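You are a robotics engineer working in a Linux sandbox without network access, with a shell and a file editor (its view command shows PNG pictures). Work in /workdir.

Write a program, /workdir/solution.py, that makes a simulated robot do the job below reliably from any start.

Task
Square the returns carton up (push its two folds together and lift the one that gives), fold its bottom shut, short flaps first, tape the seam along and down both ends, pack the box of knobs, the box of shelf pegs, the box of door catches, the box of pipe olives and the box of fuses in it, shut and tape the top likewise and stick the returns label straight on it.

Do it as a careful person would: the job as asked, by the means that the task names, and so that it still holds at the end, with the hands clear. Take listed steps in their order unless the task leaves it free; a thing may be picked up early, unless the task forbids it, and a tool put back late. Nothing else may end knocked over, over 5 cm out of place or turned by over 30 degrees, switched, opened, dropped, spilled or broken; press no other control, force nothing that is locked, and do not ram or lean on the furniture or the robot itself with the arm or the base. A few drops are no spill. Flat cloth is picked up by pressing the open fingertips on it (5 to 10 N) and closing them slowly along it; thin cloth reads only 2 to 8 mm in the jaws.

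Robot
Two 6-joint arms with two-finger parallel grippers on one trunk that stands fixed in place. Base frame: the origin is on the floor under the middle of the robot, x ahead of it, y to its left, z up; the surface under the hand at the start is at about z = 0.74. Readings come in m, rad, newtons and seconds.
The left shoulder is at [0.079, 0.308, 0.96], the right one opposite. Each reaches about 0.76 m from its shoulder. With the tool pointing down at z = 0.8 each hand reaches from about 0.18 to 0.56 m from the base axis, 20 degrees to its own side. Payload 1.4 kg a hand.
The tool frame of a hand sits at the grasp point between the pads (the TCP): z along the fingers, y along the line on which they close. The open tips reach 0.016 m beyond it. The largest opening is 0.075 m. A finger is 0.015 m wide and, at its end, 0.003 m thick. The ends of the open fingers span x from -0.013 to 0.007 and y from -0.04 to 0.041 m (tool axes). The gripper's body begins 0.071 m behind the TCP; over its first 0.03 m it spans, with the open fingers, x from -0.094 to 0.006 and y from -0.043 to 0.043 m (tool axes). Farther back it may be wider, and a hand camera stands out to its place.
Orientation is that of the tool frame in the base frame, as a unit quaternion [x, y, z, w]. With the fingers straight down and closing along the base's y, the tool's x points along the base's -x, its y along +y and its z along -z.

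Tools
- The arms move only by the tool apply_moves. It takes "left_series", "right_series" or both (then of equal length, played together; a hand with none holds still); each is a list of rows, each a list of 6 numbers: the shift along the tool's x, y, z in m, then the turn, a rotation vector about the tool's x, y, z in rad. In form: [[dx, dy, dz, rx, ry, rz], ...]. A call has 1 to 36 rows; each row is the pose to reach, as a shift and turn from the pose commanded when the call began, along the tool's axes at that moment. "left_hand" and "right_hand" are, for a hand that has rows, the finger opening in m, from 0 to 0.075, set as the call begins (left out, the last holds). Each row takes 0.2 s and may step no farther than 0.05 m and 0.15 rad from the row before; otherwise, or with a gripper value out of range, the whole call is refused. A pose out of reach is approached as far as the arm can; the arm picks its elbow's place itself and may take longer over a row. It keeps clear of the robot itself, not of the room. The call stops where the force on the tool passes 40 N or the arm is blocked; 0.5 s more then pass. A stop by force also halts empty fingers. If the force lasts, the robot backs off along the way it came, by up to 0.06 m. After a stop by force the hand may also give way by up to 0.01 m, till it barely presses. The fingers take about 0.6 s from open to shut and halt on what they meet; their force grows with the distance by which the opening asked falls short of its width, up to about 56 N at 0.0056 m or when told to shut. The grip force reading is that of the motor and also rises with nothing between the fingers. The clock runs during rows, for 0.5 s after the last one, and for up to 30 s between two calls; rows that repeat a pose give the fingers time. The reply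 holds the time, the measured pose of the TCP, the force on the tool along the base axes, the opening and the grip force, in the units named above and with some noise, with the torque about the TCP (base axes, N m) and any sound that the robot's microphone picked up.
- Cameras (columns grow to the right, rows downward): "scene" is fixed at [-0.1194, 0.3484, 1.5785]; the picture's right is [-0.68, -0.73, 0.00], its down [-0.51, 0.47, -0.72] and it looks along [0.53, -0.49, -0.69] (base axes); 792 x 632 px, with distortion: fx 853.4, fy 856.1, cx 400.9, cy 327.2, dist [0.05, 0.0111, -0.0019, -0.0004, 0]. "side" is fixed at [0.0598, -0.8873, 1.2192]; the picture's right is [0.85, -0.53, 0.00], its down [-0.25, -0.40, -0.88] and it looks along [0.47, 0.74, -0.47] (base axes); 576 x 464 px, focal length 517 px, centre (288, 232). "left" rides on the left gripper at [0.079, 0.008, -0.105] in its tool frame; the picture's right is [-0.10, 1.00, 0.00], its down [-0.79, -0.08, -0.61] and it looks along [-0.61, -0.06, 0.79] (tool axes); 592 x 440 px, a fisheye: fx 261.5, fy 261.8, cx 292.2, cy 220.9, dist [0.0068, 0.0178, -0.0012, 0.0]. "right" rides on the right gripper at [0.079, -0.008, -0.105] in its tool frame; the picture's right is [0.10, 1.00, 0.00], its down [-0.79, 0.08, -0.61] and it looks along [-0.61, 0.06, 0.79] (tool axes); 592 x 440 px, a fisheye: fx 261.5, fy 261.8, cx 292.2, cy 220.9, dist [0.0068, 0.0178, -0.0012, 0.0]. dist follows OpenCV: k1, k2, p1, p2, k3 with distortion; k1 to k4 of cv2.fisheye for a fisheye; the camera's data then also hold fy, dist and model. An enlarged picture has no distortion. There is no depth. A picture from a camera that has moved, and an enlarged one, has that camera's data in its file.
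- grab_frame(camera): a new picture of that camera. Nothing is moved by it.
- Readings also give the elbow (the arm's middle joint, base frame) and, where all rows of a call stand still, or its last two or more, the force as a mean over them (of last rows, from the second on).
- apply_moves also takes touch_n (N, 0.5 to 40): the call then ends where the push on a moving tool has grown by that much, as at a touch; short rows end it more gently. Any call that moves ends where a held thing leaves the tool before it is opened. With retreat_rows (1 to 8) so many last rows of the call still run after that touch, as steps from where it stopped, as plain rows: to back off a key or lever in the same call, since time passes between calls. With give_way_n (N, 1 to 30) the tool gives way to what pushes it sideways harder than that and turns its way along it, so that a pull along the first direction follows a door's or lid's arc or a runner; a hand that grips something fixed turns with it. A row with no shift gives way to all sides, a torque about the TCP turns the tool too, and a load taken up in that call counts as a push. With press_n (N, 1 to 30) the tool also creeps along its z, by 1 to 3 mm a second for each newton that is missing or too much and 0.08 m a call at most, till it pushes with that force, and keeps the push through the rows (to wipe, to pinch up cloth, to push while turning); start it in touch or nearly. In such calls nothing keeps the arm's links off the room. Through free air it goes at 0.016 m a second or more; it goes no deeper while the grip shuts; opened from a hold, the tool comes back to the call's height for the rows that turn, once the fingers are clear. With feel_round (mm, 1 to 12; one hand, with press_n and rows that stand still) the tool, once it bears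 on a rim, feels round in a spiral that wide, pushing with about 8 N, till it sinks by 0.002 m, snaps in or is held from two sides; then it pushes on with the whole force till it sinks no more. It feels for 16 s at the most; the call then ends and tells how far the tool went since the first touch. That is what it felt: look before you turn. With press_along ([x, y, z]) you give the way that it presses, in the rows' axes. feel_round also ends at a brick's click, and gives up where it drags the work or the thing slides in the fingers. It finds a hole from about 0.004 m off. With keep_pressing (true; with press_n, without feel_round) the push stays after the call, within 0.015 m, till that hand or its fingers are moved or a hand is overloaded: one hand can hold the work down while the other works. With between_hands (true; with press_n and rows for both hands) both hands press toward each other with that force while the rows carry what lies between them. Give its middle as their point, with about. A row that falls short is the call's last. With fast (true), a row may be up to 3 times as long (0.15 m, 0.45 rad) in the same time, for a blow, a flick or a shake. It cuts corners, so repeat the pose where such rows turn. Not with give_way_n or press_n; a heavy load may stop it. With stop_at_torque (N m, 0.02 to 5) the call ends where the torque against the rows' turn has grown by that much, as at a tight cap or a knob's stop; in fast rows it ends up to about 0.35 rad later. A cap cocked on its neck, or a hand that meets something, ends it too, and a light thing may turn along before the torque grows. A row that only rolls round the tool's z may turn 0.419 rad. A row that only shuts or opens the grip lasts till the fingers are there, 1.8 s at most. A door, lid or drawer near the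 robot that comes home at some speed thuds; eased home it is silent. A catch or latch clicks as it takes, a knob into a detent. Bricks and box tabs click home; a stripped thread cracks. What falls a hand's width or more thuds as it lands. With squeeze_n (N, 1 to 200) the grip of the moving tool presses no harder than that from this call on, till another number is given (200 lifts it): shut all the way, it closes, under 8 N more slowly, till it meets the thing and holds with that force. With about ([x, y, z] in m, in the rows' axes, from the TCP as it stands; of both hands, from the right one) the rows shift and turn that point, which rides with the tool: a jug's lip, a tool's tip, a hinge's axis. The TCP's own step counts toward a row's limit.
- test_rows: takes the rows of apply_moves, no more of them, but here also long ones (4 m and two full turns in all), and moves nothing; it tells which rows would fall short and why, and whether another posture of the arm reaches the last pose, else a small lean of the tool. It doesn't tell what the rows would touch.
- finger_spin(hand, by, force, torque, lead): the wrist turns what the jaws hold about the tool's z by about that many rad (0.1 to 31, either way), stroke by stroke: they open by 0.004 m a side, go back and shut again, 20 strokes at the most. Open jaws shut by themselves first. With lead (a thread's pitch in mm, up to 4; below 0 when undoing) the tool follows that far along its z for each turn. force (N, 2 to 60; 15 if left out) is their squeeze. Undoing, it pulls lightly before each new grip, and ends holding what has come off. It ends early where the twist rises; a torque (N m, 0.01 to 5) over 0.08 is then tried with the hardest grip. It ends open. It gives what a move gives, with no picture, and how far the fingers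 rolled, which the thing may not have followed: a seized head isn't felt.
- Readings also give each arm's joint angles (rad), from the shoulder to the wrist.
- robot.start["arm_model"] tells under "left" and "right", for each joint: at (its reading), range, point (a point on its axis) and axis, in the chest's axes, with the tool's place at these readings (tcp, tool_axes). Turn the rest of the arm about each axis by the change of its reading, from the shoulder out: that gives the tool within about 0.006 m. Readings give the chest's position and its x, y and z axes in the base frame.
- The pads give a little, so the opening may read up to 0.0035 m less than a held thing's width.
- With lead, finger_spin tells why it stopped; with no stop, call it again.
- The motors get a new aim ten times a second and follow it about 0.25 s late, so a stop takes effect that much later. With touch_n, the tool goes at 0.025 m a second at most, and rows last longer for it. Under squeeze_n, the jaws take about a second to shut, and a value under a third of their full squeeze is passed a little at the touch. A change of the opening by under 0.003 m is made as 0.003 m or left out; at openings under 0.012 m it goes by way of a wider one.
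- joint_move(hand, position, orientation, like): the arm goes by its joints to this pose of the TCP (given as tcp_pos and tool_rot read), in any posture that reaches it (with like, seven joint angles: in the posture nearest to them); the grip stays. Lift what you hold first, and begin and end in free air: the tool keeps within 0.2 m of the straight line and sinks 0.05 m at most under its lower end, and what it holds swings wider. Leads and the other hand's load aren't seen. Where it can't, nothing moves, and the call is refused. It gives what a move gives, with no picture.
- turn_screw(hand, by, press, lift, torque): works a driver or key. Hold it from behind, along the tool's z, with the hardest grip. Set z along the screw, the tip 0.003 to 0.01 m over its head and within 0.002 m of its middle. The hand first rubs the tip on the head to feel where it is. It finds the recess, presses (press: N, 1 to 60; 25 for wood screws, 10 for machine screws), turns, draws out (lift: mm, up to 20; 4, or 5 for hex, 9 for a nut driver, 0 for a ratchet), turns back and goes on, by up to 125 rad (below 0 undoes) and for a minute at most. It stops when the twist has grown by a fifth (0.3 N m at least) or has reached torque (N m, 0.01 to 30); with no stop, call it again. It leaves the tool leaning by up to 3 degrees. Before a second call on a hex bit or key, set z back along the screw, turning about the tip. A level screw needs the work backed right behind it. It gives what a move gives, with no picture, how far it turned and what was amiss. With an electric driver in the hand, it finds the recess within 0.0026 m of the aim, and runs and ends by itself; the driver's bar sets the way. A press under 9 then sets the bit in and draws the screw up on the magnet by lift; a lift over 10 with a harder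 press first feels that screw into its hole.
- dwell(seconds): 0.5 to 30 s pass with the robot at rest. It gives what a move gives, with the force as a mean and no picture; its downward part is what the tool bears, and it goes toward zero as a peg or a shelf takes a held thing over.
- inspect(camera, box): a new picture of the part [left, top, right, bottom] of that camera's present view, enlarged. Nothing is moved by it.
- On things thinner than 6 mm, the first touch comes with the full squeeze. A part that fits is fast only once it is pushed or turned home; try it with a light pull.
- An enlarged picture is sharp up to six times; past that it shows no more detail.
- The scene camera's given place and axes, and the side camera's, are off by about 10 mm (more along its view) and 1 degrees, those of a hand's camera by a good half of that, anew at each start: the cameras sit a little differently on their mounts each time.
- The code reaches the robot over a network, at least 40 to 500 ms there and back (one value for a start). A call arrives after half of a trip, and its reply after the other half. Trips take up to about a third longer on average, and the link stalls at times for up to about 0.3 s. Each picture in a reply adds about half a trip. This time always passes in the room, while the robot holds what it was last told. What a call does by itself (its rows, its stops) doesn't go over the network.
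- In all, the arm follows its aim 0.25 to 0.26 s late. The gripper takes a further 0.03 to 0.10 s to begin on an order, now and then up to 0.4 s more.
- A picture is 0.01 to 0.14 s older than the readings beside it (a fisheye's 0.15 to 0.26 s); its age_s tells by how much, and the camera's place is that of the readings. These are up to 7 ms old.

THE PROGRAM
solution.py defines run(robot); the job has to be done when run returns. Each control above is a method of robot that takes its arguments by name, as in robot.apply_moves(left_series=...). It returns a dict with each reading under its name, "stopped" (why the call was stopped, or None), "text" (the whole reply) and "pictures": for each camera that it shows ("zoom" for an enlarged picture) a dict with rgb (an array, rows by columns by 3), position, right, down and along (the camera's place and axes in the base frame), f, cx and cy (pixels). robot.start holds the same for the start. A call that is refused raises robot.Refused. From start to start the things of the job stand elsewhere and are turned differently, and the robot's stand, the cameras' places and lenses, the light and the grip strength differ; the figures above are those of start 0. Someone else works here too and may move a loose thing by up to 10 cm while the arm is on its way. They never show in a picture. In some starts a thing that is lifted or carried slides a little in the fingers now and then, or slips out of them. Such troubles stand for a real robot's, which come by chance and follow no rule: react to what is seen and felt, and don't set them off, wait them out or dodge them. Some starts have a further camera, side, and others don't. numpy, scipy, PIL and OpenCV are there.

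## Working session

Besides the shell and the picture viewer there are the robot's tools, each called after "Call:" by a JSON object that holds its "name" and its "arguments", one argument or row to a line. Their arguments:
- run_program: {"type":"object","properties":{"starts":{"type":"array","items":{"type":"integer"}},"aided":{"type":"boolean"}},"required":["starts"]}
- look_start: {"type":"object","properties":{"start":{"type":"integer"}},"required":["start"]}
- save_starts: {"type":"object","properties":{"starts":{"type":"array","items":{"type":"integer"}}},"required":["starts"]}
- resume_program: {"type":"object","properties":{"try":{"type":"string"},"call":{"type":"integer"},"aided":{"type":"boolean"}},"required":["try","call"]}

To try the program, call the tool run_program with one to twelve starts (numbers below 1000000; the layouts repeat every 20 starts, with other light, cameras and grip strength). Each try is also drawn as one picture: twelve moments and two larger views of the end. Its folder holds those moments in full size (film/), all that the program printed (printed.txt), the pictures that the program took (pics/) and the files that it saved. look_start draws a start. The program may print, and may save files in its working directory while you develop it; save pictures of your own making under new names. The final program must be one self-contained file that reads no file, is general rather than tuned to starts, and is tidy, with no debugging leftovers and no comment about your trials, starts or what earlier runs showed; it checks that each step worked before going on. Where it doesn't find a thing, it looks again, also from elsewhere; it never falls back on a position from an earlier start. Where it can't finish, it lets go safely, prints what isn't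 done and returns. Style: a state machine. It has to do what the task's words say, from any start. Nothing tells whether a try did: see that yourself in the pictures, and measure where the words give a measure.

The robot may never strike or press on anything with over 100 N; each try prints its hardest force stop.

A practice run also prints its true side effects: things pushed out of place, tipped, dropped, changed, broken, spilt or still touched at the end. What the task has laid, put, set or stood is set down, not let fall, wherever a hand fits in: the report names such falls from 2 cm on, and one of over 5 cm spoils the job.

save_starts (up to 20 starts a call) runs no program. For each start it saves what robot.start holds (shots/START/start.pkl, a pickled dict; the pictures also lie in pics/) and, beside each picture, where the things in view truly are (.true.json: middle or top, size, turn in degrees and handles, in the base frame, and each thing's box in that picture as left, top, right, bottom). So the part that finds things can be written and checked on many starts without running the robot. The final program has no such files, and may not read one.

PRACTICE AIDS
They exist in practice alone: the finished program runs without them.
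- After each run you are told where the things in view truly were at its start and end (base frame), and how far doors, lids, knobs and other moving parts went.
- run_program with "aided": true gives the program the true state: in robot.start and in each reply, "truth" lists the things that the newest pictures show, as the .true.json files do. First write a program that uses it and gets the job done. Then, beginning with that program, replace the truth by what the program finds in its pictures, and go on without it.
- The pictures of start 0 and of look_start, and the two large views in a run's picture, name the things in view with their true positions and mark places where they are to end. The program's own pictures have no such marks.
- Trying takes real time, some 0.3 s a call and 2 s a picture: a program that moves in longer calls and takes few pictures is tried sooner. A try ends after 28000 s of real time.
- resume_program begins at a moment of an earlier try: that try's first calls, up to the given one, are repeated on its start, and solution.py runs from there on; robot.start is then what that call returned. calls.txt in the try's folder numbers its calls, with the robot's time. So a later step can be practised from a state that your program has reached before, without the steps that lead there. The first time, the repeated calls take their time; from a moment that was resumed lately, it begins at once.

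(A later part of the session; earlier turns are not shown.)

Call:
{"name": "run_program", "arguments": {
  "starts": [482,497,483,512,519,506,521,534,536,545,558,550],
  "aided": true
}}

```text
start 482: the program ran to its end; ended at 1278 s after 946 calls; force stops 0; side effects: none; picture: runs/092_start482/film.png
truly, at the start (base frame, m): returns carton middle [0.492, -0.187, 0.742], turned -71.0 degrees; box of knobs middle [0.366, -0.014, 0.758], turned 0.0 degrees; returns carton inside top [0.45, -0.201, 0.828], turned -71.0 degrees; box of shelf pegs middle [0.457, 0.068, 0.755], turned -19.0 degrees; box of door catches middle [0.416, 0.155, 0.757], turned 171.0 degrees; box of pipe olives middle [0.362, 0.07, 0.756], turned -69.0 degrees; box of fuses middle [0.649, -0.008, 0.754], turned 135.0 degrees; returns label middle [0.606, 0.123, 0.815], turned -64.0 degrees; returns carton left bottom flap middle [0.396, -0.182, 0.749], turned to 0.0 degrees (shut 90.0, open 0.0); returns carton front bottom flap middle [0.403, -0.217, 0.742], turned to 0.0 degrees (shut 90.0, open 0.0); returns carton left wall middle [0.481, -0.153, 0.749], turned to 2.0 degrees (shut 90.0, open 0.0); returns carton back bottom flap middle [0.457, -0.378, 0.752], turned to 0.0 degrees (shut 90.0, open 0.0); returns carton left top flap middle [0.566, -0.125, 0.749], turned to 0.0 degrees (shut 90.0, open 0.0); returns carton right bottom flap middle [0.472, -0.41, 0.745], turned to -0.0 degrees (shut 90.0, open 0.0); returns carton back wall middle [0.546, -0.348, 0.752], turned to 178.0 degrees (shut 90.0, open 0.0); returns carton front top flap middle [0.581, -0.157, 0.742], turned to 0.0 degrees (shut 90.0, open 0.0)
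truly, at the end (base frame, m): returns carton middle [0.524, -0.095, 0.792], turned -53.0 degrees; box of door catches middle [0.413, -0.185, 0.764], turned 123.0 degrees; box of fuses middle [0.418, -0.176, 0.795], turned -54.0 degrees; returns label middle [0.421, -0.17, 0.845], turned -143.0 degrees; returns carton back top flap middle [0.422, -0.176, 0.843], turned to 90.2 degrees (shut 90.0, open 0.0); returns carton right top flap middle [0.502, -0.212, 0.839], turned to 90.2 degrees (shut 90.0, open 0.0); returns carton front top flap middle [0.49, -0.12, 0.843], turned to 90.3 degrees (shut 90.0, open 0.0); returns carton left top flap middle [0.41, -0.084, 0.838], turned to 91.1 degrees (shut 90.0, open 0.0); returns carton back wall middle [0.387, -0.201, 0.792], turned to 91.5 degrees (shut 90.0, open 0.0); returns carton right wall middle [0.528, -0.246, 0.792], turned to 88.5 degrees (shut 90.0, open 0.0); returns carton back bottom flap middle [0.422, -0.176, 0.742], turned to 90.0 degrees (shut 90.0, open 0.0); returns carton right bottom flap middle [0.502, -0.212, 0.745], turned to 89.7 degrees (shut 90.0, open 0.0); returns carton left wall middle [0.383, -0.05, 0.792], turned to 88.5 degrees (shut 90.0, open 0.0); returns carton front bottom flap middle [0.49, -0.12, 0.742], turned to 90.0 degrees (shut 90.0, open 0.0); returns carton left bottom flap middle [0.41, -0.084, 0.745], turned to 89.7 degrees (shut 90.0, open 0.0); label feeder middle [0.63, 0.134, 0.777], turned -64.0 degrees
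truly, parts that move: returns carton left bottom flap turns from 90 (shut) to 0 (open) degrees: 0 at the start, 0 to 147.4 on the way, 89.7 at the end; returns carton front bottom flap turns from 90 (shut) to 0 (open) degrees: 0 at the start, -5.9 to 90.3 on the way, 90 at the end; returns carton left wall turns from 90 (shut) to 0 (open) degrees: 2 at the start, 2 to 135 on the way, 88.5 at the end; returns carton back bottom flap turns from 90 (shut) to 0 (open) degrees: 0 at the start, -5.8 to 90.3 on the way, 90 at the end; returns carton left top flap turns from 90 (shut) to 0 (open) degrees: 0 at the start, -0.1 to 151.2 on the way, 91.1 at the end; returns carton right bottom flap turns from 90 (shut) to 0 (open) degrees: -0 at the start, -2 to 151.6 on the way, 89.7 at the end; returns carton back wall turns from 90 (shut) to 0 (open) degrees: 178 at the start, 45 to 178 on the way, 91.5 at the end; returns carton front top flap turns from 90 (shut) to 0 (open) degrees: 0 at the start, -0.8 to 90.3 on the way, 90.3 at the end
The carton is packed, taped and labelled.

start 497: the program ran to its end; ended at 1125 s after 949 calls; force stops 0; side effects: none; picture: runs/092_start497/film.png
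truly, at the start (base frame, m): box of knobs middle [0.358, -0.005, 0.758], turned 20.0 degrees; returns carton inside top [0.405, -0.193, 0.828], turned -112.0 degrees; box of shelf pegs middle [0.379, 0.255, 0.755], turned 99.0 degrees; box of door catches middle [0.392, 0.149, 0.757], turned 47.0 degrees; box of pipe olives middle [0.539, 0.011, 0.756], turned -6.0 degrees; box of fuses middle [0.666, 0.023, 0.754], turned -21.0 degrees; returns label middle [0.53, 0.148, 0.815], turned -66.0 degrees; returns carton front bottom flap middle [0.36, -0.175, 0.742], turned to 0.0 degrees (shut 90.0, open 0.0); returns carton left bottom flap middle [0.377, -0.144, 0.749], turned to 0.0 degrees (shut 90.0, open 0.0); returns carton back bottom flap middle [0.295, -0.332, 0.752], turned to 0.0 degrees (shut 90.0, open 0.0); label feeder middle [0.553, 0.159, 0.777], turned -66.0 degrees; returns carton right bottom flap middle [0.285, -0.366, 0.745], turned to -0.0 degrees (shut 90.0, open 0.0); returns carton left wall middle [0.46, -0.178, 0.749], turned to 2.0 degrees (shut 90.0, open 0.0); returns carton back wall middle [0.382, -0.367, 0.752], turned to 178.0 degrees (shut 90.0, open 0.0); returns carton right wall middle [0.368, -0.4, 0.745], turned to 2.0 degrees (shut 90.0, open 0.0); returns carton left top flap middle [0.543, -0.212, 0.749], turned to 0.0 degrees (shut 90.0, open 0.0)
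truly, at the end (base frame, m): returns carton middle [0.537, -0.097, 0.792], turned -49.0 degrees; box of knobs middle [0.511, -0.121, 0.765], turned -47.0 degrees; returns carton inside top [0.472, -0.154, 0.748], turned -49.0 degrees; box of shelf pegs middle [0.472, -0.155, 0.758], turned 130.0 degrees; box of door catches middle [0.43, -0.192, 0.764], turned -48.0 degrees; box of pipe olives middle [0.506, -0.129, 0.799], turned 132.0 degrees; box of fuses middle [0.438, -0.186, 0.795], turned 132.0 degrees; returns label middle [0.441, -0.182, 0.845], turned -139.0 degrees; returns carton back top flap middle [0.44, -0.183, 0.843], turned to 90.4 degrees (shut 90.0, open 0.0); returns carton right top flap middle [0.524, -0.214, 0.836], turned to 94.5 degrees (shut 90.0, open 0.0); returns carton front top flap middle [0.505, -0.126, 0.843], turned to 90.4 degrees (shut 90.0, open 0.0); returns carton left top flap middle [0.42, -0.095, 0.837], turned to 92.8 degrees (shut 90.0, open 0.0); returns carton back wall middle [0.407, -0.212, 0.792], turned to 90.2 degrees (shut 90.0, open 0.0); returns carton left wall middle [0.392, -0.063, 0.792], turned to 89.8 degrees (shut 90.0, open 0.0); returns carton right wall middle [0.553, -0.246, 0.792], turned to 89.8 degrees (shut 90.0, open 0.0); returns carton back bottom flap middle [0.44, -0.183, 0.742], turned to 90.0 degrees (shut 90.0, open 0.0)
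truly, parts that move: returns carton front bottom flap turns from 90 (shut) to 0 (open) degrees: 0 at the start, -5.5 to 90.3 on the way, 90 at the end; returns carton left bottom flap turns from 90 (shut) to 0 (open) degrees: 0 at the start, 0 to 143.4 on the way, 89.7 at the end; returns carton back bottom flap turns from 90 (shut) to 0 (open) degrees: 0 at the start, -4.1 to 90.4 on the way, 90 at the end; returns carton right bottom flap turns from 90 (shut) to 0 (open) degrees: -0 at the start, -1.2 to 162.7 on the way, 89.7 at the end; returns carton left wall turns from 90 (shut) to 0 (open) degrees: 2 at the start, 2 to 135 on the way, 89.8 at the end; returns carton back wall turns from 90 (shut) to 0 (open) degrees: 178 at the start, 45 to 178 on the way, 90.2 at the end; returns carton right wall turns from 90 (shut) to 0 (open) degrees: 2 at the start, 2 to 135 on the way, 89.8 at the end; returns carton left top flap turns from 90 (shut) to 0 (open) degrees: 0 at the start, -0.1 to 144.4 on the way, 92.8 at the end
While trying to fold the top's long flaps: the long flaps don't stay folded.
The carton is packed, taped and labelled.

start 483: the program ran to its end; ended at 1047 s after 917 calls; force stops 0; side effects: none; picture: runs/092_start483/film.png
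truly, at the start (base frame, m): returns carton middle [0.408, -0.199, 0.742], turned -70.0 degrees; box of knobs middle [0.345, 0.019, 0.758], turned 7.0 degrees; returns carton inside top [0.367, -0.214, 0.828], turned -70.0 degrees; box of shelf pegs middle [0.455, 0.074, 0.755], turned 13.0 degrees; box of door catches middle [0.402, 0.175, 0.757], turned -140.0 degrees; box of pipe olives middle [0.479, 0.0, 0.756], turned 5.0 degrees; box of fuses middle [0.591, -0.034, 0.754], turned -157.0 degrees; returns label middle [0.589, 0.101, 0.815], turned -53.0 degrees; returns carton left bottom flap middle [0.312, -0.197, 0.749], turned to 0.0 degrees (shut 90.0, open 0.0); returns carton left wall middle [0.396, -0.166, 0.749], turned to 2.0 degrees (shut 90.0, open 0.0); returns carton front bottom flap middle [0.32, -0.231, 0.742], turned to 0.0 degrees (shut 90.0, open 0.0); returns carton left top flap middle [0.481, -0.135, 0.749], turned to 0.0 degrees (shut 90.0, open 0.0); returns carton front top flap middle [0.497, -0.166, 0.742], turned to 0.0 degrees (shut 90.0, open 0.0); returns carton back wall middle [0.467, -0.358, 0.752], turned to 178.0 degrees (shut 90.0, open 0.0); returns carton back bottom flap middle [0.379, -0.391, 0.752], turned to 0.0 degrees (shut 90.0, open 0.0); returns carton right bottom flap middle [0.395, -0.422, 0.745], turned to -0.0 degrees (shut 90.0, open 0.0)
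truly, at the end (base frame, m): returns carton middle [0.538, -0.097, 0.792], turned -48.0 degrees; box of knobs middle [0.51, -0.119, 0.765], turned -48.0 degrees; returns carton inside top [0.474, -0.155, 0.748], turned -48.0 degrees; box of shelf pegs middle [0.473, -0.157, 0.76], turned 135.0 degrees; box of door catches middle [0.431, -0.193, 0.764], turned 134.0 degrees; box of pipe olives middle [0.507, -0.127, 0.799], turned 133.0 degrees; box of fuses middle [0.44, -0.186, 0.795], turned -47.0 degrees; returns label middle [0.441, -0.183, 0.845], turned -141.0 degrees; returns carton back top flap middle [0.442, -0.185, 0.843], turned to 90.2 degrees (shut 90.0, open 0.0); returns carton right top flap middle [0.526, -0.215, 0.839], turned to 90.0 degrees (shut 90.0, open 0.0); returns carton front top flap middle [0.506, -0.126, 0.843], turned to 90.2 degrees (shut 90.0, open 0.0); returns carton left top flap middle [0.422, -0.097, 0.839], turned to 90.0 degrees (shut 90.0, open 0.0); returns carton back wall middle [0.41, -0.214, 0.792], turned to 90.7 degrees (shut 90.0, open 0.0); returns carton right wall middle [0.555, -0.247, 0.792], turned to 89.3 degrees (shut 90.0, open 0.0); returns carton back bottom flap middle [0.442, -0.185, 0.742], turned to 90.0 degrees (shut 90.0, open 0.0); returns carton left wall middle [0.393, -0.065, 0.792], turned to 89.3 degrees (shut 90.0, open 0.0)
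truly, parts that move: returns carton left bottom flap turns from 90 (shut) to 0 (open) degrees: 0 at the start, -0.1 to 148.1 on the way, 89.7 at the end; returns carton left wall turns from 90 (shut) to 0 (open) degrees: 2 at the start, 2 to 135 on the way, 89.3 at the end; returns carton front bottom flap turns from 90 (shut) to 0 (open) degrees: 0 at the start, -3.3 to 90.3 on the way, 90 at the end; returns carton left top flap turns from 90 (shut) to 0 (open) degrees: 0 at the start, 0 to 144.2 on the way, 90 at the end; returns carton front top flap turns from 90 (shut) to 0 (open) degrees: 0 at the start, -1.8 to 90.3 on the way, 90.2 at the end; returns carton back wall turns from 90 (shut) to 0 (open) degrees: 178 at the start, 45 to 178 on the way, 90.7 at the end; returns carton back bottom flap turns from 90 (shut) to 0 (open) degrees: 0 at the start, -4.6 to 90.3 on the way, 90 at the end; returns carton right bottom flap turns from 90 (shut) to 0 (open) degrees: -0 at the start, -0.9 to 154.1 on the way, 89.7 at the end
The carton is packed, taped and labelled.

start 512: the program ran to its end; ended at 1277 s after 976 calls; force stops 0; side effects: none; picture: runs/092_start512/film.png
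truly, at the start (base frame, m): returns carton middle [0.483, -0.29, 0.742], turned -94.0 degrees; box of knobs middle [0.518, -0.107, 0.758], turned 167.0 degrees; returns carton inside top [0.438, -0.287, 0.828], turned -94.0 degrees; box of shelf pegs middle [0.391, 0.078, 0.755], turned 121.0 degrees; box of door catches middle [0.533, -0.006, 0.757], turned -25.0 degrees; box of pipe olives middle [0.422, -0.017, 0.756], turned -57.0 degrees; box of fuses middle [0.711, -0.164, 0.754], turned -100.0 degrees; returns label middle [0.658, 0.033, 0.815], turned -68.0 degrees; returns carton left bottom flap middle [0.395, -0.249, 0.749], turned to 0.0 degrees (shut 90.0, open 0.0); returns carton front bottom flap middle [0.389, -0.284, 0.742], turned to 0.0 degrees (shut 90.0, open 0.0); returns carton left wall middle [0.485, -0.255, 0.749], turned to 2.0 degrees (shut 90.0, open 0.0); returns carton back bottom flap middle [0.378, -0.453, 0.752], turned to 0.0 degrees (shut 90.0, open 0.0); returns carton right bottom flap middle [0.379, -0.489, 0.745], turned to -0.0 degrees (shut 90.0, open 0.0); returns carton back wall middle [0.472, -0.459, 0.752], turned to 178.0 degrees (shut 90.0, open 0.0); returns carton left top flap middle [0.575, -0.261, 0.749], turned to 0.0 degrees (shut 90.0, open 0.0); returns carton front top flap middle [0.576, -0.296, 0.742], turned to 0.0 degrees (shut 90.0, open 0.0)
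truly, at the end (base frame, m): returns carton middle [0.548, -0.139, 0.792], turned -55.0 degrees; box of knobs middle [0.521, -0.16, 0.765], turned -54.0 degrees; returns carton inside top [0.477, -0.189, 0.748], turned -55.0 degrees; box of shelf pegs middle [0.479, -0.19, 0.76], turned 127.0 degrees; box of door catches middle [0.432, -0.224, 0.764], turned 124.0 degrees; box of pipe olives middle [0.516, -0.166, 0.799], turned 125.0 degrees; box of fuses middle [0.439, -0.218, 0.795], turned 126.0 degrees; returns label middle [0.446, -0.214, 0.846], turned -144.0 degrees; returns carton back top flap middle [0.444, -0.218, 0.843], turned to 90.3 degrees (shut 90.0, open 0.0); returns carton right top flap middle [0.522, -0.256, 0.836], turned to 93.9 degrees (shut 90.0, open 0.0); returns carton front top flap middle [0.513, -0.164, 0.843], turned to 90.3 degrees (shut 90.0, open 0.0); returns carton left top flap middle [0.434, -0.126, 0.839], turned to 90.7 degrees (shut 90.0, open 0.0); returns carton back wall middle [0.408, -0.243, 0.792], turned to 91.6 degrees (shut 90.0, open 0.0); returns carton left wall middle [0.408, -0.091, 0.792], turned to 88.4 degrees (shut 90.0, open 0.0); returns carton right wall middle [0.548, -0.291, 0.792], turned to 88.4 degrees (shut 90.0, open 0.0); returns carton back bottom flap middle [0.444, -0.218, 0.742], turned to 90.0 degrees (shut 90.0, open 0.0)
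truly, parts that move: returns carton left bottom flap turns from 90 (shut) to 0 (open) degrees: 0 at the start, 0 to 147.9 on the way, 89.7 at the end; returns carton front bottom flap turns from 90 (shut) to 0 (open) degrees: 0 at the start, -5.2 to 90.3 on the way, 90 at the end; returns carton left wall turns from 90 (shut) to 0 (open) degrees: 2 at the start, 2 to 135 on the way, 88.4 at the end; returns carton back bottom flap turns from 90 (shut) to 0 (open) degrees: 0 at the start, -4.8 to 90.4 on the way, 90 at the end; returns carton right bottom flap turns from 90 (shut) to 0 (open) degrees: -0 at the start, -0.8 to 156.1 on the way, 89.7 at the end; returns carton back wall turns from 90 (shut) to 0 (open) degrees: 178 at the start, 45 to 178 on the way, 91.6 at the end; returns carton left top flap turns from 90 (shut) to 0 (open) degrees: 0 at the start, 0 to 152.3 on the way, 90.7 at the end; returns carton front top flap turns from 90 (shut) to 0 (open) degrees: 0 at the start, -1.4 to 90.4 on the way, 90.3 at the end
The carton is packed, taped and labelled.

start 519: the program ran to its end; ended at 1323 s after 868 calls; force stops 0; side effects: none; picture: runs/092_start519/film.png
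truly, at the start (base frame, m): returns carton middle [0.52, -0.197, 0.742], turned -107.0 degrees; box of knobs middle [0.544, -0.002, 0.758], turned -155.0 degrees; returns carton inside top [0.477, -0.183, 0.828], turned -107.0 degrees; box of shelf pegs middle [0.347, 0.222, 0.755], turned -9.0 degrees; box of door catches middle [0.342, -0.003, 0.757], turned 87.0 degrees; box of pipe olives middle [0.671, -0.033, 0.756], turned -147.0 degrees; box of fuses middle [0.458, 0.146, 0.754], turned 73.0 degrees; returns label middle [0.61, 0.13, 0.815], turned -66.0 degrees; returns carton back bottom flap middle [0.379, -0.331, 0.752], turned to 0.0 degrees (shut 90.0, open 0.0); returns carton right bottom flap middle [0.372, -0.365, 0.745], turned to -0.0 degrees (shut 90.0, open 0.0); returns carton front bottom flap middle [0.43, -0.168, 0.742], turned to 0.0 degrees (shut 90.0, open 0.0); returns carton left bottom flap middle [0.444, -0.136, 0.749], turned to 0.0 degrees (shut 90.0, open 0.0); returns carton back wall middle [0.468, -0.359, 0.752], turned to 178.0 degrees (shut 90.0, open 0.0); returns carton right wall middle [0.458, -0.392, 0.745], turned to 2.0 degrees (shut 90.0, open 0.0); returns carton left wall middle [0.53, -0.163, 0.749], turned to 2.0 degrees (shut 90.0, open 0.0); returns carton back top flap middle [0.558, -0.387, 0.752], turned to 0.0 degrees (shut 90.0, open 0.0)
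truly, at the end (base frame, m): returns carton middle [0.531, -0.138, 0.792], turned -46.0 degrees; box of knobs middle [0.506, -0.164, 0.765], turned 136.0 degrees; returns carton inside top [0.468, -0.198, 0.748], turned -46.0 degrees; box of shelf pegs middle [0.468, -0.199, 0.76], turned 130.0 degrees; box of door catches middle [0.427, -0.238, 0.764], turned 135.0 degrees; box of pipe olives middle [0.499, -0.168, 0.799], turned 134.0 degrees; box of fuses middle [0.434, -0.231, 0.795], turned 134.0 degrees; returns label middle [0.435, -0.23, 0.845], turned -136.0 degrees; returns carton back top flap middle [0.437, -0.229, 0.843], turned to 90.4 degrees (shut 90.0, open 0.0); returns carton front top flap middle [0.5, -0.168, 0.843], turned to 90.4 degrees (shut 90.0, open 0.0); returns carton left top flap middle [0.414, -0.142, 0.838], turned to 92.1 degrees (shut 90.0, open 0.0); returns carton right top flap middle [0.523, -0.255, 0.836], turned to 94.8 degrees (shut 90.0, open 0.0); returns carton back wall middle [0.406, -0.259, 0.792], turned to 90.2 degrees (shut 90.0, open 0.0); returns carton left wall middle [0.384, -0.111, 0.792], turned to 89.8 degrees (shut 90.0, open 0.0); returns carton right wall middle [0.553, -0.286, 0.792], turned to 89.8 degrees (shut 90.0, open 0.0); returns carton back bottom flap middle [0.437, -0.229, 0.742], turned to 90.0 degrees (shut 90.0, open 0.0)
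truly, parts that move: returns carton back bottom flap turns from 90 (shut) to 0 (open) degrees: 0 at the start, -3.5 to 90.3 on the way, 90 at the end; returns carton right bottom flap turns from 90 (shut) to 0 (open) degrees: -0 at the start, -0.9 to 151 on the way, 89.7 at the end; returns carton front bottom flap turns from 90 (shut) to 0 (open) degrees: 0 at the start, -3.4 to 90.3 on the way, 90 at the end; returns carton left bottom flap turns from 90 (shut) to 0 (open) degrees: 0 at the start, 0 to 146 on the way, 89.7 at the end; returns carton back wall turns from 90 (shut) to 0 (open) degrees: 178 at the start, 45 to 178 on the way, 90.2 at the end; returns carton right wall turns from 90 (shut) to 0 (open) degrees: 2 at the start, 2 to 135 on the way, 89.8 at the end; returns carton left wall turns from 90 (shut) to 0 (open) degrees: 2 at the start, 2 to 135 on the way, 89.8 at the end; returns carton back top flap turns from 90 (shut) to 0 (open) degrees: 0 at the start, -2.2 to 90.6 on the way, 90.4 at the end
The carton is packed, taped and labelled.

start 506: the program ran to its end; ended at 997 s after 856 calls; force stops 0; side effects: none; picture: runs/092_start506/film.png
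truly, at the start (base frame, m): returns carton middle [0.461, -0.215, 0.742], turned -65.0 degrees; box of knobs middle [0.468, 0.015, 0.758], turned 83.0 degrees; returns carton inside top [0.421, -0.234, 0.828], turned -65.0 degrees; box of shelf pegs middle [0.454, 0.145, 0.755], turned 133.0 degrees; box of door catches middle [0.374, 0.012, 0.757], turned -123.0 degrees; box of pipe olives middle [0.744, -0.113, 0.756], turned 114.0 degrees; box of fuses middle [0.617, -0.077, 0.754], turned -147.0 degrees; returns label middle [0.597, 0.097, 0.815], turned -79.0 degrees; returns carton left bottom flap middle [0.365, -0.221, 0.749], turned to 0.0 degrees (shut 90.0, open 0.0); returns carton front bottom flap middle [0.376, -0.255, 0.742], turned to 0.0 degrees (shut 90.0, open 0.0); returns carton left wall middle [0.446, -0.183, 0.749], turned to 2.0 degrees (shut 90.0, open 0.0); returns carton left top flap middle [0.527, -0.144, 0.749], turned to 0.0 degrees (shut 90.0, open 0.0); returns carton back bottom flap middle [0.449, -0.408, 0.752], turned to 0.0 degrees (shut 90.0, open 0.0); returns carton front top flap middle [0.546, -0.174, 0.742], turned to 0.0 degrees (shut 90.0, open 0.0); returns carton back wall middle [0.534, -0.368, 0.752], turned to 178.0 degrees (shut 90.0, open 0.0); returns carton right bottom flap middle [0.468, -0.438, 0.745], turned to -0.0 degrees (shut 90.0, open 0.0)
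truly, at the end (base frame, m): returns carton middle [0.54, -0.14, 0.792], turned -60.0 degrees; box of knobs middle [0.509, -0.157, 0.765], turned -60.0 degrees; returns carton inside top [0.465, -0.183, 0.748], turned -60.0 degrees; box of shelf pegs middle [0.467, -0.186, 0.76], turned 118.0 degrees; box of door catches middle [0.419, -0.214, 0.764], turned 119.0 degrees; box of pipe olives middle [0.504, -0.166, 0.799], turned -60.0 degrees; box of fuses middle [0.426, -0.208, 0.795], turned 120.0 degrees; returns label middle [0.43, -0.204, 0.846], turned -148.0 degrees; returns carton back top flap middle [0.431, -0.211, 0.843], turned to 90.2 degrees (shut 90.0, open 0.0); returns carton right top flap middle [0.505, -0.255, 0.839], turned to 90.0 degrees (shut 90.0, open 0.0); returns carton front top flap middle [0.503, -0.161, 0.843], turned to 90.2 degrees (shut 90.0, open 0.0); returns carton back wall middle [0.393, -0.233, 0.792], turned to 92.3 degrees (shut 90.0, open 0.0); returns carton left top flap middle [0.428, -0.117, 0.838], turned to 91.4 degrees (shut 90.0, open 0.0); returns carton right wall middle [0.528, -0.291, 0.792], turned to 87.7 degrees (shut 90.0, open 0.0); returns carton back bottom flap middle [0.431, -0.211, 0.742], turned to 90.0 degrees (shut 90.0, open 0.0); returns carton right bottom flap middle [0.505, -0.255, 0.745], turned to 89.7 degrees (shut 90.0, open 0.0)
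truly, parts that move: returns carton left bottom flap turns from 90 (shut) to 0 (open) degrees: 0 at the start, 0 to 150.6 on the way, 89.7 at the end; returns carton front bottom flap turns from 90 (shut) to 0 (open) degrees: 0 at the start, -2.8 to 90.3 on the way, 90 at the end; returns carton left wall turns from 90 (shut) to 0 (open) degrees: 2 at the start, 2 to 135 on the way, 87.7 at the end; returns carton left top flap turns from 90 (shut) to 0 (open) degrees: 0 at the start, 0 to 152.2 on the way, 91.4 at the end; returns carton back bottom flap turns from 90 (shut) to 0 (open) degrees: 0 at the start, -2 to 90.3 on the way, 90 at the end; returns carton front top flap turns from 90 (shut) to 0 (open) degrees: 0 at the start, -0.7 to 90.3 on the way, 90.2 at the end; returns carton back wall turns from 90 (shut) to 0 (open) degrees: 178 at the start, 45 to 178 on the way, 92.3 at the end; returns carton right bottom flap turns from 90 (shut) to 0 (open) degrees: -0 at the start, -1 to 151.1 on the way, 89.7 at the end
The carton is packed, taped and labelled.

start 521: the program ran to its end; ended at 1322 s after 1113 calls; force stops 0; side effects: none; picture: runs/092_start521/film.png
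truly, at the start (base frame, m): returns carton middle [0.477, -0.344, 0.742], turned -82.0 degrees; box of knobs middle [0.54, -0.133, 0.758], turned 134.0 degrees; returns carton inside top [0.433, -0.35, 0.828], turned -82.0 degrees; box of shelf pegs middle [0.439, 0.0, 0.755], turned -163.0 degrees; box of door catches middle [0.485, 0.133, 0.757], turned -170.0 degrees; box of pipe olives middle [0.576, -0.022, 0.756], turned -120.0 degrees; box of fuses middle [0.682, -0.095, 0.754], turned -15.0 degrees; returns label middle [0.672, 0.044, 0.815], turned -76.0 degrees; returns carton left bottom flap middle [0.383, -0.321, 0.749], turned to 0.0 degrees (shut 90.0, open 0.0); returns carton front bottom flap middle [0.384, -0.357, 0.742], turned to 0.0 degrees (shut 90.0, open 0.0); returns carton left wall middle [0.472, -0.309, 0.749], turned to 2.0 degrees (shut 90.0, open 0.0); returns carton left top flap middle [0.561, -0.297, 0.749], turned to 0.0 degrees (shut 90.0, open 0.0); returns carton back bottom flap middle [0.407, -0.525, 0.752], turned to 0.0 degrees (shut 90.0, open 0.0); returns carton front top flap middle [0.57, -0.331, 0.742], turned to 0.0 degrees (shut 90.0, open 0.0); returns carton back wall middle [0.5, -0.512, 0.752], turned to 178.0 degrees (shut 90.0, open 0.0); returns carton right bottom flap middle [0.415, -0.559, 0.745], turned to -0.0 degrees (shut 90.0, open 0.0)
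truly, at the end (base frame, m): returns carton middle [0.539, -0.073, 0.792], turned -52.0 degrees; box of knobs middle [0.509, -0.093, 0.765], turned -51.0 degrees; returns carton inside top [0.47, -0.127, 0.748], turned -52.0 degrees; box of shelf pegs middle [0.47, -0.127, 0.758], turned -54.0 degrees; box of door catches middle [0.425, -0.162, 0.764], turned 129.0 degrees; box of pipe olives middle [0.504, -0.1, 0.799], turned -52.0 degrees; box of fuses middle [0.433, -0.156, 0.795], turned 128.0 degrees; returns label middle [0.503, -0.093, 0.845], turned -142.0 degrees; returns carton back top flap middle [0.436, -0.153, 0.843], turned to 90.2 degrees (shut 90.0, open 0.0); returns carton right top flap middle [0.519, -0.189, 0.834], turned to 96.7 degrees (shut 90.0, open 0.0); returns carton front top flap middle [0.505, -0.1, 0.843], turned to 90.3 degrees (shut 90.0, open 0.0); returns carton left top flap middle [0.422, -0.065, 0.839], turned to 90.0 degrees (shut 90.0, open 0.0); returns carton back wall middle [0.402, -0.18, 0.792], turned to 90.0 degrees (shut 90.0, open 0.0); returns carton right wall middle [0.545, -0.223, 0.792], turned to 90.0 degrees (shut 90.0, open 0.0); returns carton back bottom flap middle [0.436, -0.153, 0.742], turned to 90.0 degrees (shut 90.0, open 0.0); returns carton left wall middle [0.395, -0.031, 0.792], turned to 90.0 degrees (shut 90.0, open 0.0)
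truly, parts that move: returns carton left bottom flap turns from 90 (shut) to 0 (open) degrees: 0 at the start, 0 to 146.8 on the way, 89.7 at the end; returns carton front bottom flap turns from 90 (shut) to 0 (open) degrees: 0 at the start, -3.1 to 90.3 on the way, 90 at the end; returns carton left wall turns from 90 (shut) to 0 (open) degrees: 2 at the start, 2 to 135 on the way, 90 at the end; returns carton left top flap turns from 90 (shut) to 0 (open) degrees: 0 at the start, 0 to 140.2 on the way, 90 at the end; returns carton back bottom flap turns from 90 (shut) to 0 (open) degrees: 0 at the start, -2.2 to 90.3 on the way, 90 at the end; returns carton front top flap turns from 90 (shut) to 0 (open) degrees: 0 at the start, -1.5 to 90.3 on the way, 90.3 at the end; returns carton back wall turns from 90 (shut) to 0 (open) degrees: 178 at the start, 45 to 178 on the way, 90 at the end; returns carton right bottom flap turns from 90 (shut) to 0 (open) degrees: -0 at the start, -0 to 155.1 on the way, 89.7 at the end
The carton is packed, taped and labelled.

start 534: the program ran to its end; ended at 1472 s after 1477 calls; force stops 0; side effects: none; picture: runs/092_start534/film.png
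truly, at the start (base frame, m): returns carton middle [0.525, -0.245, 0.742], turned -90.0 degrees; box of knobs middle [0.392, -0.064, 0.758], turned 102.0 degrees; returns carton inside top [0.48, -0.245, 0.828], turned -90.0 degrees; box of shelf pegs middle [0.48, 0.031, 0.755], turned -96.0 degrees; box of door catches middle [0.405, 0.15, 0.757], turned -128.0 degrees; box of pipe olives middle [0.543, 0.146, 0.756], turned -153.0 degrees; box of fuses middle [0.723, -0.115, 0.754], turned 86.0 degrees; returns label middle [0.63, 0.055, 0.815], turned -90.0 degrees; returns carton front bottom flap middle [0.431, -0.245, 0.742], turned to 0.0 degrees (shut 90.0, open 0.0); returns carton back bottom flap middle [0.431, -0.415, 0.752], turned to 0.0 degrees (shut 90.0, open 0.0); returns carton left bottom flap middle [0.435, -0.21, 0.749], turned to 0.0 degrees (shut 90.0, open 0.0); returns carton right bottom flap middle [0.435, -0.45, 0.745], turned to -0.0 degrees (shut 90.0, open 0.0); returns carton back wall middle [0.525, -0.415, 0.752], turned to 178.0 degrees (shut 90.0, open 0.0); returns carton left wall middle [0.525, -0.21, 0.749], turned to 2.0 degrees (shut 90.0, open 0.0); returns carton right wall middle [0.525, -0.45, 0.745], turned to 2.0 degrees (shut 90.0, open 0.0); returns carton front top flap middle [0.619, -0.245, 0.742], turned to 0.0 degrees (shut 90.0, open 0.0)
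truly, at the end (base frame, m): returns carton middle [0.535, -0.099, 0.792], turned -49.0 degrees; returns carton inside top [0.469, -0.155, 0.748], turned -49.0 degrees; box of shelf pegs middle [0.469, -0.158, 0.76], turned 131.0 degrees; box of fuses middle [0.433, -0.187, 0.795], turned 131.0 degrees; returns label middle [0.63, 0.055, 0.815], turned -90.0 degrees; returns carton back top flap middle [0.432, -0.195, 0.871], turned to 49.5 degrees (shut 90.0, open 0.0); returns carton back wall middle [0.407, -0.216, 0.792], turned to 92.3 degrees (shut 90.0, open 0.0); returns carton right top flap middle [0.521, -0.218, 0.84], turned to 88.9 degrees (shut 90.0, open 0.0); returns carton right wall middle [0.55, -0.25, 0.792], turned to 87.7 degrees (shut 90.0, open 0.0); returns carton back bottom flap middle [0.44, -0.188, 0.742], turned to 90.0 degrees (shut 90.0, open 0.0)
truly, parts that move: returns carton front bottom flap turns from 90 (shut) to 0 (open) degrees: 0 at the start, -5.5 to 90.3 on the way, 90 at the end; returns carton back bottom flap turns from 90 (shut) to 0 (open) degrees: 0 at the start, -5.2 to 90.3 on the way, 90 at the end; returns carton left bottom flap turns from 90 (shut) to 0 (open) degrees: 0 at the start, -0.1 to 149.9 on the way, 89.7 at the end; returns carton right bottom flap turns from 90 (shut) to 0 (open) degrees: -0 at the start, -0 to 149.9 on the way, 89.7 at the end; returns carton back wall turns from 90 (shut) to 0 (open) degrees: 178 at the start, 45 to 178 on the way, 92.3 at the end; returns carton left wall turns from 90 (shut) to 0 (open) degrees: 2 at the start, 2 to 135 on the way, 87.7 at the end; returns carton right wall turns from 90 (shut) to 0 (open) degrees: 2 at the start, 2 to 135 on the way, 87.7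 at the end; returns carton front top flap turns from 90 (shut) to 0 (open) degrees: 0 at the start, -2.1 to 90.3 on the way, 51 at the end
While trying to fold the bottom's long flaps: the long flaps don't stay folded.
While trying to fold the bottom's long flaps: the long flaps don't stay folded.
While trying to fold the bottom's long flaps: the long flaps don't stay folded.
While trying to tape the bottom: stopped in row 20 (right hand): the held thing left the tool.
While backing off: the tape gun can't be found.
While trying to turn the carton over: the carton isn't seen.
While trying to turn the carton over: the carton isn't seen.
While trying to turn the carton over: the carton isn't seen.
While trying to turn the carton over: the carton isn't seen.
While trying to pack the boxes: the carton isn't seen.
While trying to tape the top: the tape gun can't be found.
While trying to tape the top: the tape gun can't be found.
While trying to tape the top: the tape gun can't be found.
While trying to tape the top: the tape gun can't be found.
While trying to tape the top: the tape gun can't be found.
While trying to tape the top: the tape gun can't be found.
While trying to tape the top: the tape gun can't be found.
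While trying to tape the top: the tape gun can't be found.
Not done: tape the top; put the tape gun back; peel the label off; lay it on the carton; press it on.

start 536: the program ran to its end; ended at 667 s after 682 calls; force stops 0; side effects: none; picture: runs/092_start536/film.png
truly, at the start (base frame, m): returns carton middle [0.515, -0.216, 0.742], turned -103.0 degrees; box of knobs middle [0.422, 0.018, 0.758], turned -36.0 degrees; returns carton inside top [0.472, -0.206, 0.828], turned -103.0 degrees; box of shelf pegs middle [0.294, 0.18, 0.755], turned 54.0 degrees; box of door catches middle [0.384, 0.164, 0.757], turned 68.0 degrees; box of pipe olives middle [0.327, 0.005, 0.756], turned 114.0 degrees; box of fuses middle [0.588, -0.029, 0.754], turned -154.0 degrees; returns label middle [0.578, 0.118, 0.815], turned -76.0 degrees; returns carton back bottom flap middle [0.386, -0.36, 0.752], turned to 0.0 degrees (shut 90.0, open 0.0); returns carton front bottom flap middle [0.424, -0.195, 0.742], turned to 0.0 degrees (shut 90.0, open 0.0); returns carton left bottom flap middle [0.436, -0.161, 0.749], turned to 0.0 degrees (shut 90.0, open 0.0); returns carton right bottom flap middle [0.381, -0.395, 0.745], turned to -0.0 degrees (shut 90.0, open 0.0); returns carton back wall middle [0.477, -0.381, 0.752], turned to 178.0 degrees (shut 90.0, open 0.0); returns carton left wall middle [0.523, -0.182, 0.749], turned to 2.0 degrees (shut 90.0, open 0.0); returns carton right wall middle [0.469, -0.416, 0.745], turned to 2.0 degrees (shut 90.0, open 0.0); returns carton back top flap middle [0.568, -0.403, 0.752], turned to 0.0 degrees (shut 90.0, open 0.0)
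truly, at the end (base frame, m): returns carton middle [0.348, -0.217, 0.876], turned -51.0 degrees; box of knobs middle [0.261, -0.231, 0.758], turned -90.0 degrees; returns carton inside top [0.416, -0.163, 0.921], turned -51.0 degrees; box of shelf pegs middle [0.294, 0.18, 0.755], turned 54.0 degrees; box of door catches middle [0.384, 0.164, 0.757], turned 68.0 degrees; box of pipe olives middle [0.327, 0.005, 0.756], turned 114.0 degrees; box of fuses middle [0.28, -0.353, 0.754], turned -121.0 degrees; returns label middle [0.578, 0.118, 0.815], turned -76.0 degrees; returns carton front bottom flap middle [0.375, -0.195, 0.953], turned to 53.4 degrees (shut 90.0, open 0.0); returns carton right bottom flap middle [0.468, -0.226, 0.924], turned to 88.9 degrees (shut 90.0, open 0.0); returns carton right wall middle [0.494, -0.26, 0.876], turned to 87.7 degrees (shut 90.0, open 0.0); returns carton front top flap middle [0.348, -0.216, 0.783], turned to 1.1 degrees (shut 90.0, open 0.0); returns carton right top flap middle [0.493, -0.259, 0.787], turned to 1.8 degrees (shut 90.0, open 0.0); returns carton back bottom flap middle [0.461, -0.135, 0.953], turned to 53.4 degrees (shut 90.0, open 0.0); returns carton left bottom flap middle [0.368, -0.104, 0.924], turned to 88.9 degrees (shut 90.0, open 0.0)
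truly, parts that move: returns carton back bottom flap turns from 90 (shut) to 0 (open) degrees: 0 at the start, -2.7 to 90.3 on the way, 53.4 at the end; returns carton front bottom flap turns from 90 (shut) to 0 (open) degrees: 0 at the start, -3.8 to 90.3 on the way, 53.4 at the end; returns carton left bottom flap turns from 90 (shut) to 0 (open) degrees: 0 at the start, -0.3 to 142 on the way, 88.9 at the end; returns carton right bottom flap turns from 90 (shut) to 0 (open) degrees: -0 at the start, -0 to 143.6 on the way, 88.9 at the end; returns carton back wall turns from 90 (shut) to 0 (open) degrees: 178 at the start, 45 to 178 on the way, 92.3 at the end; returns carton left wall turns from 90 (shut) to 0 (open) degrees: 2 at the start, 2 to 135 on the way, 87.7 at the end; returns carton right wall turns from 90 (shut) to 0 (open) degrees: 2 at the start, 2 to 135 on the way, 87.7 at the end; returns carton back top flap turns from 90 (shut) to 0 (open) degrees: 0 at the start, 0 to 4.1 on the way, 0.9 at the end
While trying to tape the bottom: stopped in row 7 (right hand): the held thing left the tool.
While backing off: the tape gun can't be found.
While trying to tape the bottom: the tape gun can't be found.
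While trying to tape the bottom: the tape gun can't be found.
While trying to tape the bottom: the tape gun can't be found.
While trying to tape the bottom: the tape gun can't be found.
While trying to tape the bottom: the tape gun can't be found.
While trying to tape the bottom: the tape gun can't be found.
While trying to tape the bottom: the tape gun can't be found.
Not done: tape the bottom; turn the carton over; pack the boxes; fold the top's short flaps; fold the top's long flaps; tape the top; put the tape gun back; peel the label off; lay it on the carton; press it on.

start 545: the program ran to its end; ended at 1404 s after 892 calls; force stops 0; side effects: none; picture: runs/092_start545/film.png
truly, at the start (base frame, m): returns carton middle [0.425, -0.195, 0.742], turned -90.0 degrees; box of knobs middle [0.269, 0.078, 0.758], turned -95.0 degrees; returns carton inside top [0.38, -0.195, 0.828], turned -90.0 degrees; box of shelf pegs middle [0.381, 0.075, 0.755], turned -163.0 degrees; box of door catches middle [0.388, 0.18, 0.757], turned 10.0 degrees; box of pipe olives middle [0.635, -0.014, 0.756], turned 130.0 degrees; box of fuses middle [0.55, -0.007, 0.754], turned 2.0 degrees; returns label middle [0.53, 0.105, 0.815], turned -90.0 degrees; returns carton left bottom flap middle [0.335, -0.16, 0.749], turned to 0.0 degrees (shut 90.0, open 0.0); returns carton front bottom flap middle [0.331, -0.195, 0.742], turned to 0.0 degrees (shut 90.0, open 0.0); returns carton left wall middle [0.425, -0.16, 0.749], turned to 2.0 degrees (shut 90.0, open 0.0); returns carton back bottom flap middle [0.331, -0.365, 0.752], turned to 0.0 degrees (shut 90.0, open 0.0); returns carton back wall middle [0.425, -0.365, 0.752], turned to 178.0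 degrees (shut 90.0, open 0.0); returns carton left top flap middle [0.515, -0.16, 0.749], turned to 0.0 degrees (shut 90.0, open 0.0); returns carton front top flap middle [0.519, -0.195, 0.742], turned to 0.0 degrees (shut 90.0, open 0.0); returns carton right bottom flap middle [0.335, -0.4, 0.745], turned to -0.0 degrees (shut 90.0, open 0.0)
truly, at the end (base frame, m): returns carton middle [0.541, -0.142, 0.792], turned -58.0 degrees; box of knobs middle [0.513, -0.16, 0.765], turned 123.0 degrees; returns carton inside top [0.467, -0.188, 0.748], turned -58.0 degrees; box of shelf pegs middle [0.466, -0.191, 0.758], turned -58.0 degrees; box of door catches middle [0.42, -0.221, 0.764], turned 122.0 degrees; box of pipe olives middle [0.508, -0.168, 0.799], turned -57.0 degrees; box of fuses middle [0.429, -0.215, 0.795], turned -57.0 degrees; returns label middle [0.505, -0.161, 0.845], turned -147.0 degrees; returns carton back top flap middle [0.431, -0.213, 0.843], turned to 90.2 degrees (shut 90.0, open 0.0); returns carton right top flap middle [0.509, -0.256, 0.839], turned to 90.0 degrees (shut 90.0, open 0.0); returns carton front top flap middle [0.504, -0.165, 0.843], turned to 90.2 degrees (shut 90.0, open 0.0); returns carton left top flap middle [0.427, -0.122, 0.839], turned to 90.0 degrees (shut 90.0, open 0.0); returns carton left wall middle [0.403, -0.086, 0.792], turned to 89.1 degrees (shut 90.0, open 0.0); returns carton back wall middle [0.395, -0.236, 0.792], turned to 90.9 degrees (shut 90.0, open 0.0); returns carton right wall middle [0.532, -0.293, 0.792], turned to 89.1 degrees (shut 90.0, open 0.0); returns carton back bottom flap middle [0.431, -0.213, 0.742], turned to 90.0 degrees (shut 90.0, open 0.0)
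truly, parts that move: returns carton left bottom flap turns from 90 (shut) to 0 (open) degrees: 0 at the start, -0.1 to 144.6 on the way, 89.7 at the end; returns carton front bottom flap turns from 90 (shut) to 0 (open) degrees: 0 at the start, -6.1 to 90.4 on the way, 90 at the end; returns carton left wall turns from 90 (shut) to 0 (open) degrees: 2 at the start, 2 to 135 on the way, 89.1 at the end; returns carton back bottom flap turns from 90 (shut) to 0 (open) degrees: 0 at the start, -5.2 to 90.4 on the way, 90 at the end; returns carton back wall turns from 90 (shut) to 0 (open) degrees: 178 at the start, 45 to 178 on the way, 90.9 at the end; returns carton left top flap turns from 90 (shut) to 0 (open) degrees: 0 at the start, -0.4 to 148.1 on the way, 90 at the end; returns carton front top flap turns from 90 (shut) to 0 (open) degrees: 0 at the start, -1.5 to 90.3 on the way, 90.2 at the end; returns carton right bottom flap turns from 90 (shut) to 0 (open) degrees: -0 at the start, -1.1 to 156.6 on the way, 89.8 at the end
While trying to make room for the carton: the left hand doesn't get down round the fuses.
While trying to tape the top: stopped in row 5 (right hand): the held thing left the tool.
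The carton is packed, taped and labelled.

start 558: the program ran to its end; ended at 1411 s after 950 calls; force stops 0; side effects: none; picture: runs/092_start558/film.png
truly, at the start (base frame, m): returns carton middle [0.525, -0.195, 0.742], turned -90.0 degrees; box of knobs middle [0.425, 0.224, 0.758], turned 18.0 degrees; returns carton inside top [0.48, -0.195, 0.828], turned -90.0 degrees; box of shelf pegs middle [0.53, 0.147, 0.755], turned -121.0 degrees; box of door catches middle [0.398, 0.058, 0.757], turned -54.0 degrees; box of pipe olives middle [0.5, -0.017, 0.756], turned 0.0 degrees; box of fuses middle [0.66, -0.037, 0.754], turned 147.0 degrees; returns label middle [0.63, 0.105, 0.815], turned -90.0 degrees; returns carton left bottom flap middle [0.435, -0.16, 0.749], turned to 0.0 degrees (shut 90.0, open 0.0); returns carton front bottom flap middle [0.431, -0.195, 0.742], turned to 0.0 degrees (shut 90.0, open 0.0); returns carton back bottom flap middle [0.431, -0.365, 0.752], turned to 0.0 degrees (shut 90.0, open 0.0); returns carton left wall middle [0.525, -0.16, 0.749], turned to 2.0 degrees (shut 90.0, open 0.0); returns carton right bottom flap middle [0.435, -0.4, 0.745], turned to -0.0 degrees (shut 90.0, open 0.0); returns carton back wall middle [0.525, -0.365, 0.752], turned to 178.0 degrees (shut 90.0, open 0.0); returns carton right wall middle [0.525, -0.4, 0.745], turned to 2.0 degrees (shut 90.0, open 0.0); returns carton left top flap middle [0.615, -0.16, 0.749], turned to 0.0 degrees (shut 90.0, open 0.0)
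truly, at the end (base frame, m): returns carton middle [0.546, -0.142, 0.792], turned -58.0 degrees; box of knobs middle [0.516, -0.16, 0.765], turned -57.0 degrees; returns carton inside top [0.473, -0.188, 0.748], turned -58.0 degrees; box of shelf pegs middle [0.477, -0.189, 0.76], turned -55.0 degrees; box of door catches middle [0.428, -0.221, 0.764], turned 123.0 degrees; box of pipe olives middle [0.511, -0.167, 0.799], turned 123.0 degrees; box of fuses middle [0.436, -0.215, 0.795], turned -57.0 degrees; returns label middle [0.436, -0.215, 0.845], turned -147.0 degrees; returns carton back top flap middle [0.44, -0.217, 0.843], turned to 90.2 degrees (shut 90.0, open 0.0); returns carton right top flap middle [0.516, -0.258, 0.839], turned to 90.2 degrees (shut 90.0, open 0.0); returns carton front top flap middle [0.51, -0.165, 0.843], turned to 90.3 degrees (shut 90.0, open 0.0); returns carton left top flap middle [0.434, -0.123, 0.836], turned to 94.2 degrees (shut 90.0, open 0.0); returns carton back wall middle [0.403, -0.24, 0.792], turned to 92.2 degrees (shut 90.0, open 0.0); returns carton right wall middle [0.54, -0.294, 0.792], turned to 87.8 degrees (shut 90.0, open 0.0); returns carton back bottom flap middle [0.44, -0.217, 0.742], turned to 90.0 degrees (shut 90.0, open 0.0); returns carton right bottom flap middle [0.516, -0.258, 0.745], turned to 89.7 degrees (shut 90.0, open 0.0)
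truly, parts that move: returns carton left bottom flap turns from 90 (shut) to 0 (open) degrees: 0 at the start, -0.6 to 142.6 on the way, 89.7 at the end; returns carton front bottom flap turns from 90 (shut) to 0 (open) degrees: 0 at the start, -3.8 to 90.3 on the way, 90 at the end; returns carton back bottom flap turns from 90 (shut) to 0 (open) degrees: 0 at the start, -4.9 to 90.3 on the way, 90 at the end; returns carton left wall turns from 90 (shut) to 0 (open) degrees: 2 at the start, 2 to 135 on the way, 87.8 at the end; returns carton right bottom flap turns from 90 (shut) to 0 (open) degrees: -0 at the start, -0.3 to 144.5 on the way, 89.7 at the end; returns carton back wall turns from 90 (shut) to 0 (open) degrees: 178 at the start, 45 to 178 on the way, 92.2 at the end; returns carton right wall turns from 90 (shut) to 0 (open) degrees: 2 at the start, 2 to 135 on the way, 87.8 at the end; returns carton left top flap turns from 90 (shut) to 0 (open) degrees: 0 at the start, -0.6 to 156.7 on the way, 94.2 at the end
The carton is packed, taped and labelled.

start 550: the program ran to its end; ended at 1279 s after 813 calls; force stops 0; side effects: none; picture: runs/092_start550/film.png
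truly, at the start (base frame, m): returns carton middle [0.425, -0.195, 0.742], turned -90.0 degrees; box of knobs middle [0.285, 0.142, 0.758], turned -66.0 degrees; returns carton inside top [0.38, -0.195, 0.828], turned -90.0 degrees; box of shelf pegs middle [0.41, 0.079, 0.755], turned -4.0 degrees; box of door catches middle [0.398, 0.206, 0.757], turned 108.0 degrees; box of pipe olives middle [0.445, -0.005, 0.756], turned -5.0 degrees; box of fuses middle [0.608, -0.047, 0.754], turned 23.0 degrees; returns label middle [0.53, 0.105, 0.815], turned -90.0 degrees; returns carton front bottom flap middle [0.331, -0.195, 0.742], turned to 0.0 degrees (shut 90.0, open 0.0); returns carton left bottom flap middle [0.335, -0.16, 0.749], turned to 0.0 degrees (shut 90.0, open 0.0); returns carton back bottom flap middle [0.331, -0.365, 0.752], turned to 0.0 degrees (shut 90.0, open 0.0); returns carton left wall middle [0.425, -0.16, 0.749], turned to 2.0 degrees (shut 90.0, open 0.0); returns carton back wall middle [0.425, -0.365, 0.752], turned to 178.0 degrees (shut 90.0, open 0.0); returns carton right bottom flap middle [0.335, -0.4, 0.745], turned to -0.0 degrees (shut 90.0, open 0.0); returns carton right wall middle [0.425, -0.4, 0.745], turned to 2.0 degrees (shut 90.0, open 0.0); returns carton left top flap middle [0.515, -0.16, 0.749], turned to 0.0 degrees (shut 90.0, open 0.0)
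truly, at the end (base frame, m): returns carton middle [0.535, -0.144, 0.792], turned -54.0 degrees; box of knobs middle [0.504, -0.161, 0.765], turned 127.0 degrees; returns carton inside top [0.465, -0.195, 0.748], turned -54.0 degrees; box of shelf pegs middle [0.464, -0.194, 0.76], turned -56.0 degrees; box of door catches middle [0.419, -0.228, 0.764], turned -54.0 degrees; box of pipe olives middle [0.5, -0.169, 0.799], turned -54.0 degrees; box of fuses middle [0.427, -0.22, 0.795], turned 126.0 degrees; returns label middle [0.501, -0.169, 0.845], turned -144.0 degrees; returns carton back top flap middle [0.43, -0.221, 0.843], turned to 90.2 degrees (shut 90.0, open 0.0); returns carton right top flap middle [0.511, -0.259, 0.839], turned to 90.0 degrees (shut 90.0, open 0.0); returns carton front top flap middle [0.5, -0.17, 0.843], turned to 90.2 degrees (shut 90.0, open 0.0); returns carton back wall middle [0.395, -0.246, 0.792], turned to 90.2 degrees (shut 90.0, open 0.0); returns carton left top flap middle [0.419, -0.131, 0.839], turned to 90.0 degrees (shut 90.0, open 0.0); returns carton right wall middle [0.536, -0.294, 0.792], turned to 89.8 degrees (shut 90.0, open 0.0); returns carton back bottom flap middle [0.43, -0.221, 0.742], turned to 90.0 degrees (shut 90.0, open 0.0); returns carton right bottom flap middle [0.511, -0.259, 0.745], turned to 89.7 degrees (shut 90.0, open 0.0)
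truly, parts that move: returns carton front bottom flap turns from 90 (shut) to 0 (open) degrees: 0 at the start, -4.2 to 90.3 on the way, 90 at the end; returns carton left bottom flap turns from 90 (shut) to 0 (open) degrees: 0 at the start, 0 to 142.3 on the way, 89.7 at the end; returns carton back bottom flap turns from 90 (shut) to 0 (open) degrees: 0 at the start, -3.3 to 90.3 on the way, 90 at the end; returns carton left wall turns from 90 (shut) to 0 (open) degrees: 2 at the start, 2 to 135 on the way, 89.8 at the end; returns carton back wall turns from 90 (shut) to 0 (open) degrees: 178 at the start, 45 to 178 on the way, 90.2 at the end; returns carton right bottom flap turns from 90 (shut) to 0 (open) degrees: -0 at the start, -0 to 144.5 on the way, 89.7 at the end; returns carton right wall turns from 90 (shut) to 0 (open) degrees: 2 at the start, 2 to 135 on the way, 89.8 at the end; returns carton left top flap turns from 90 (shut) to 0 (open) degrees: 0 at the start, -0.3 to 147.8 on the way, 90 at the end
The carton is packed, taped and labelled.
```

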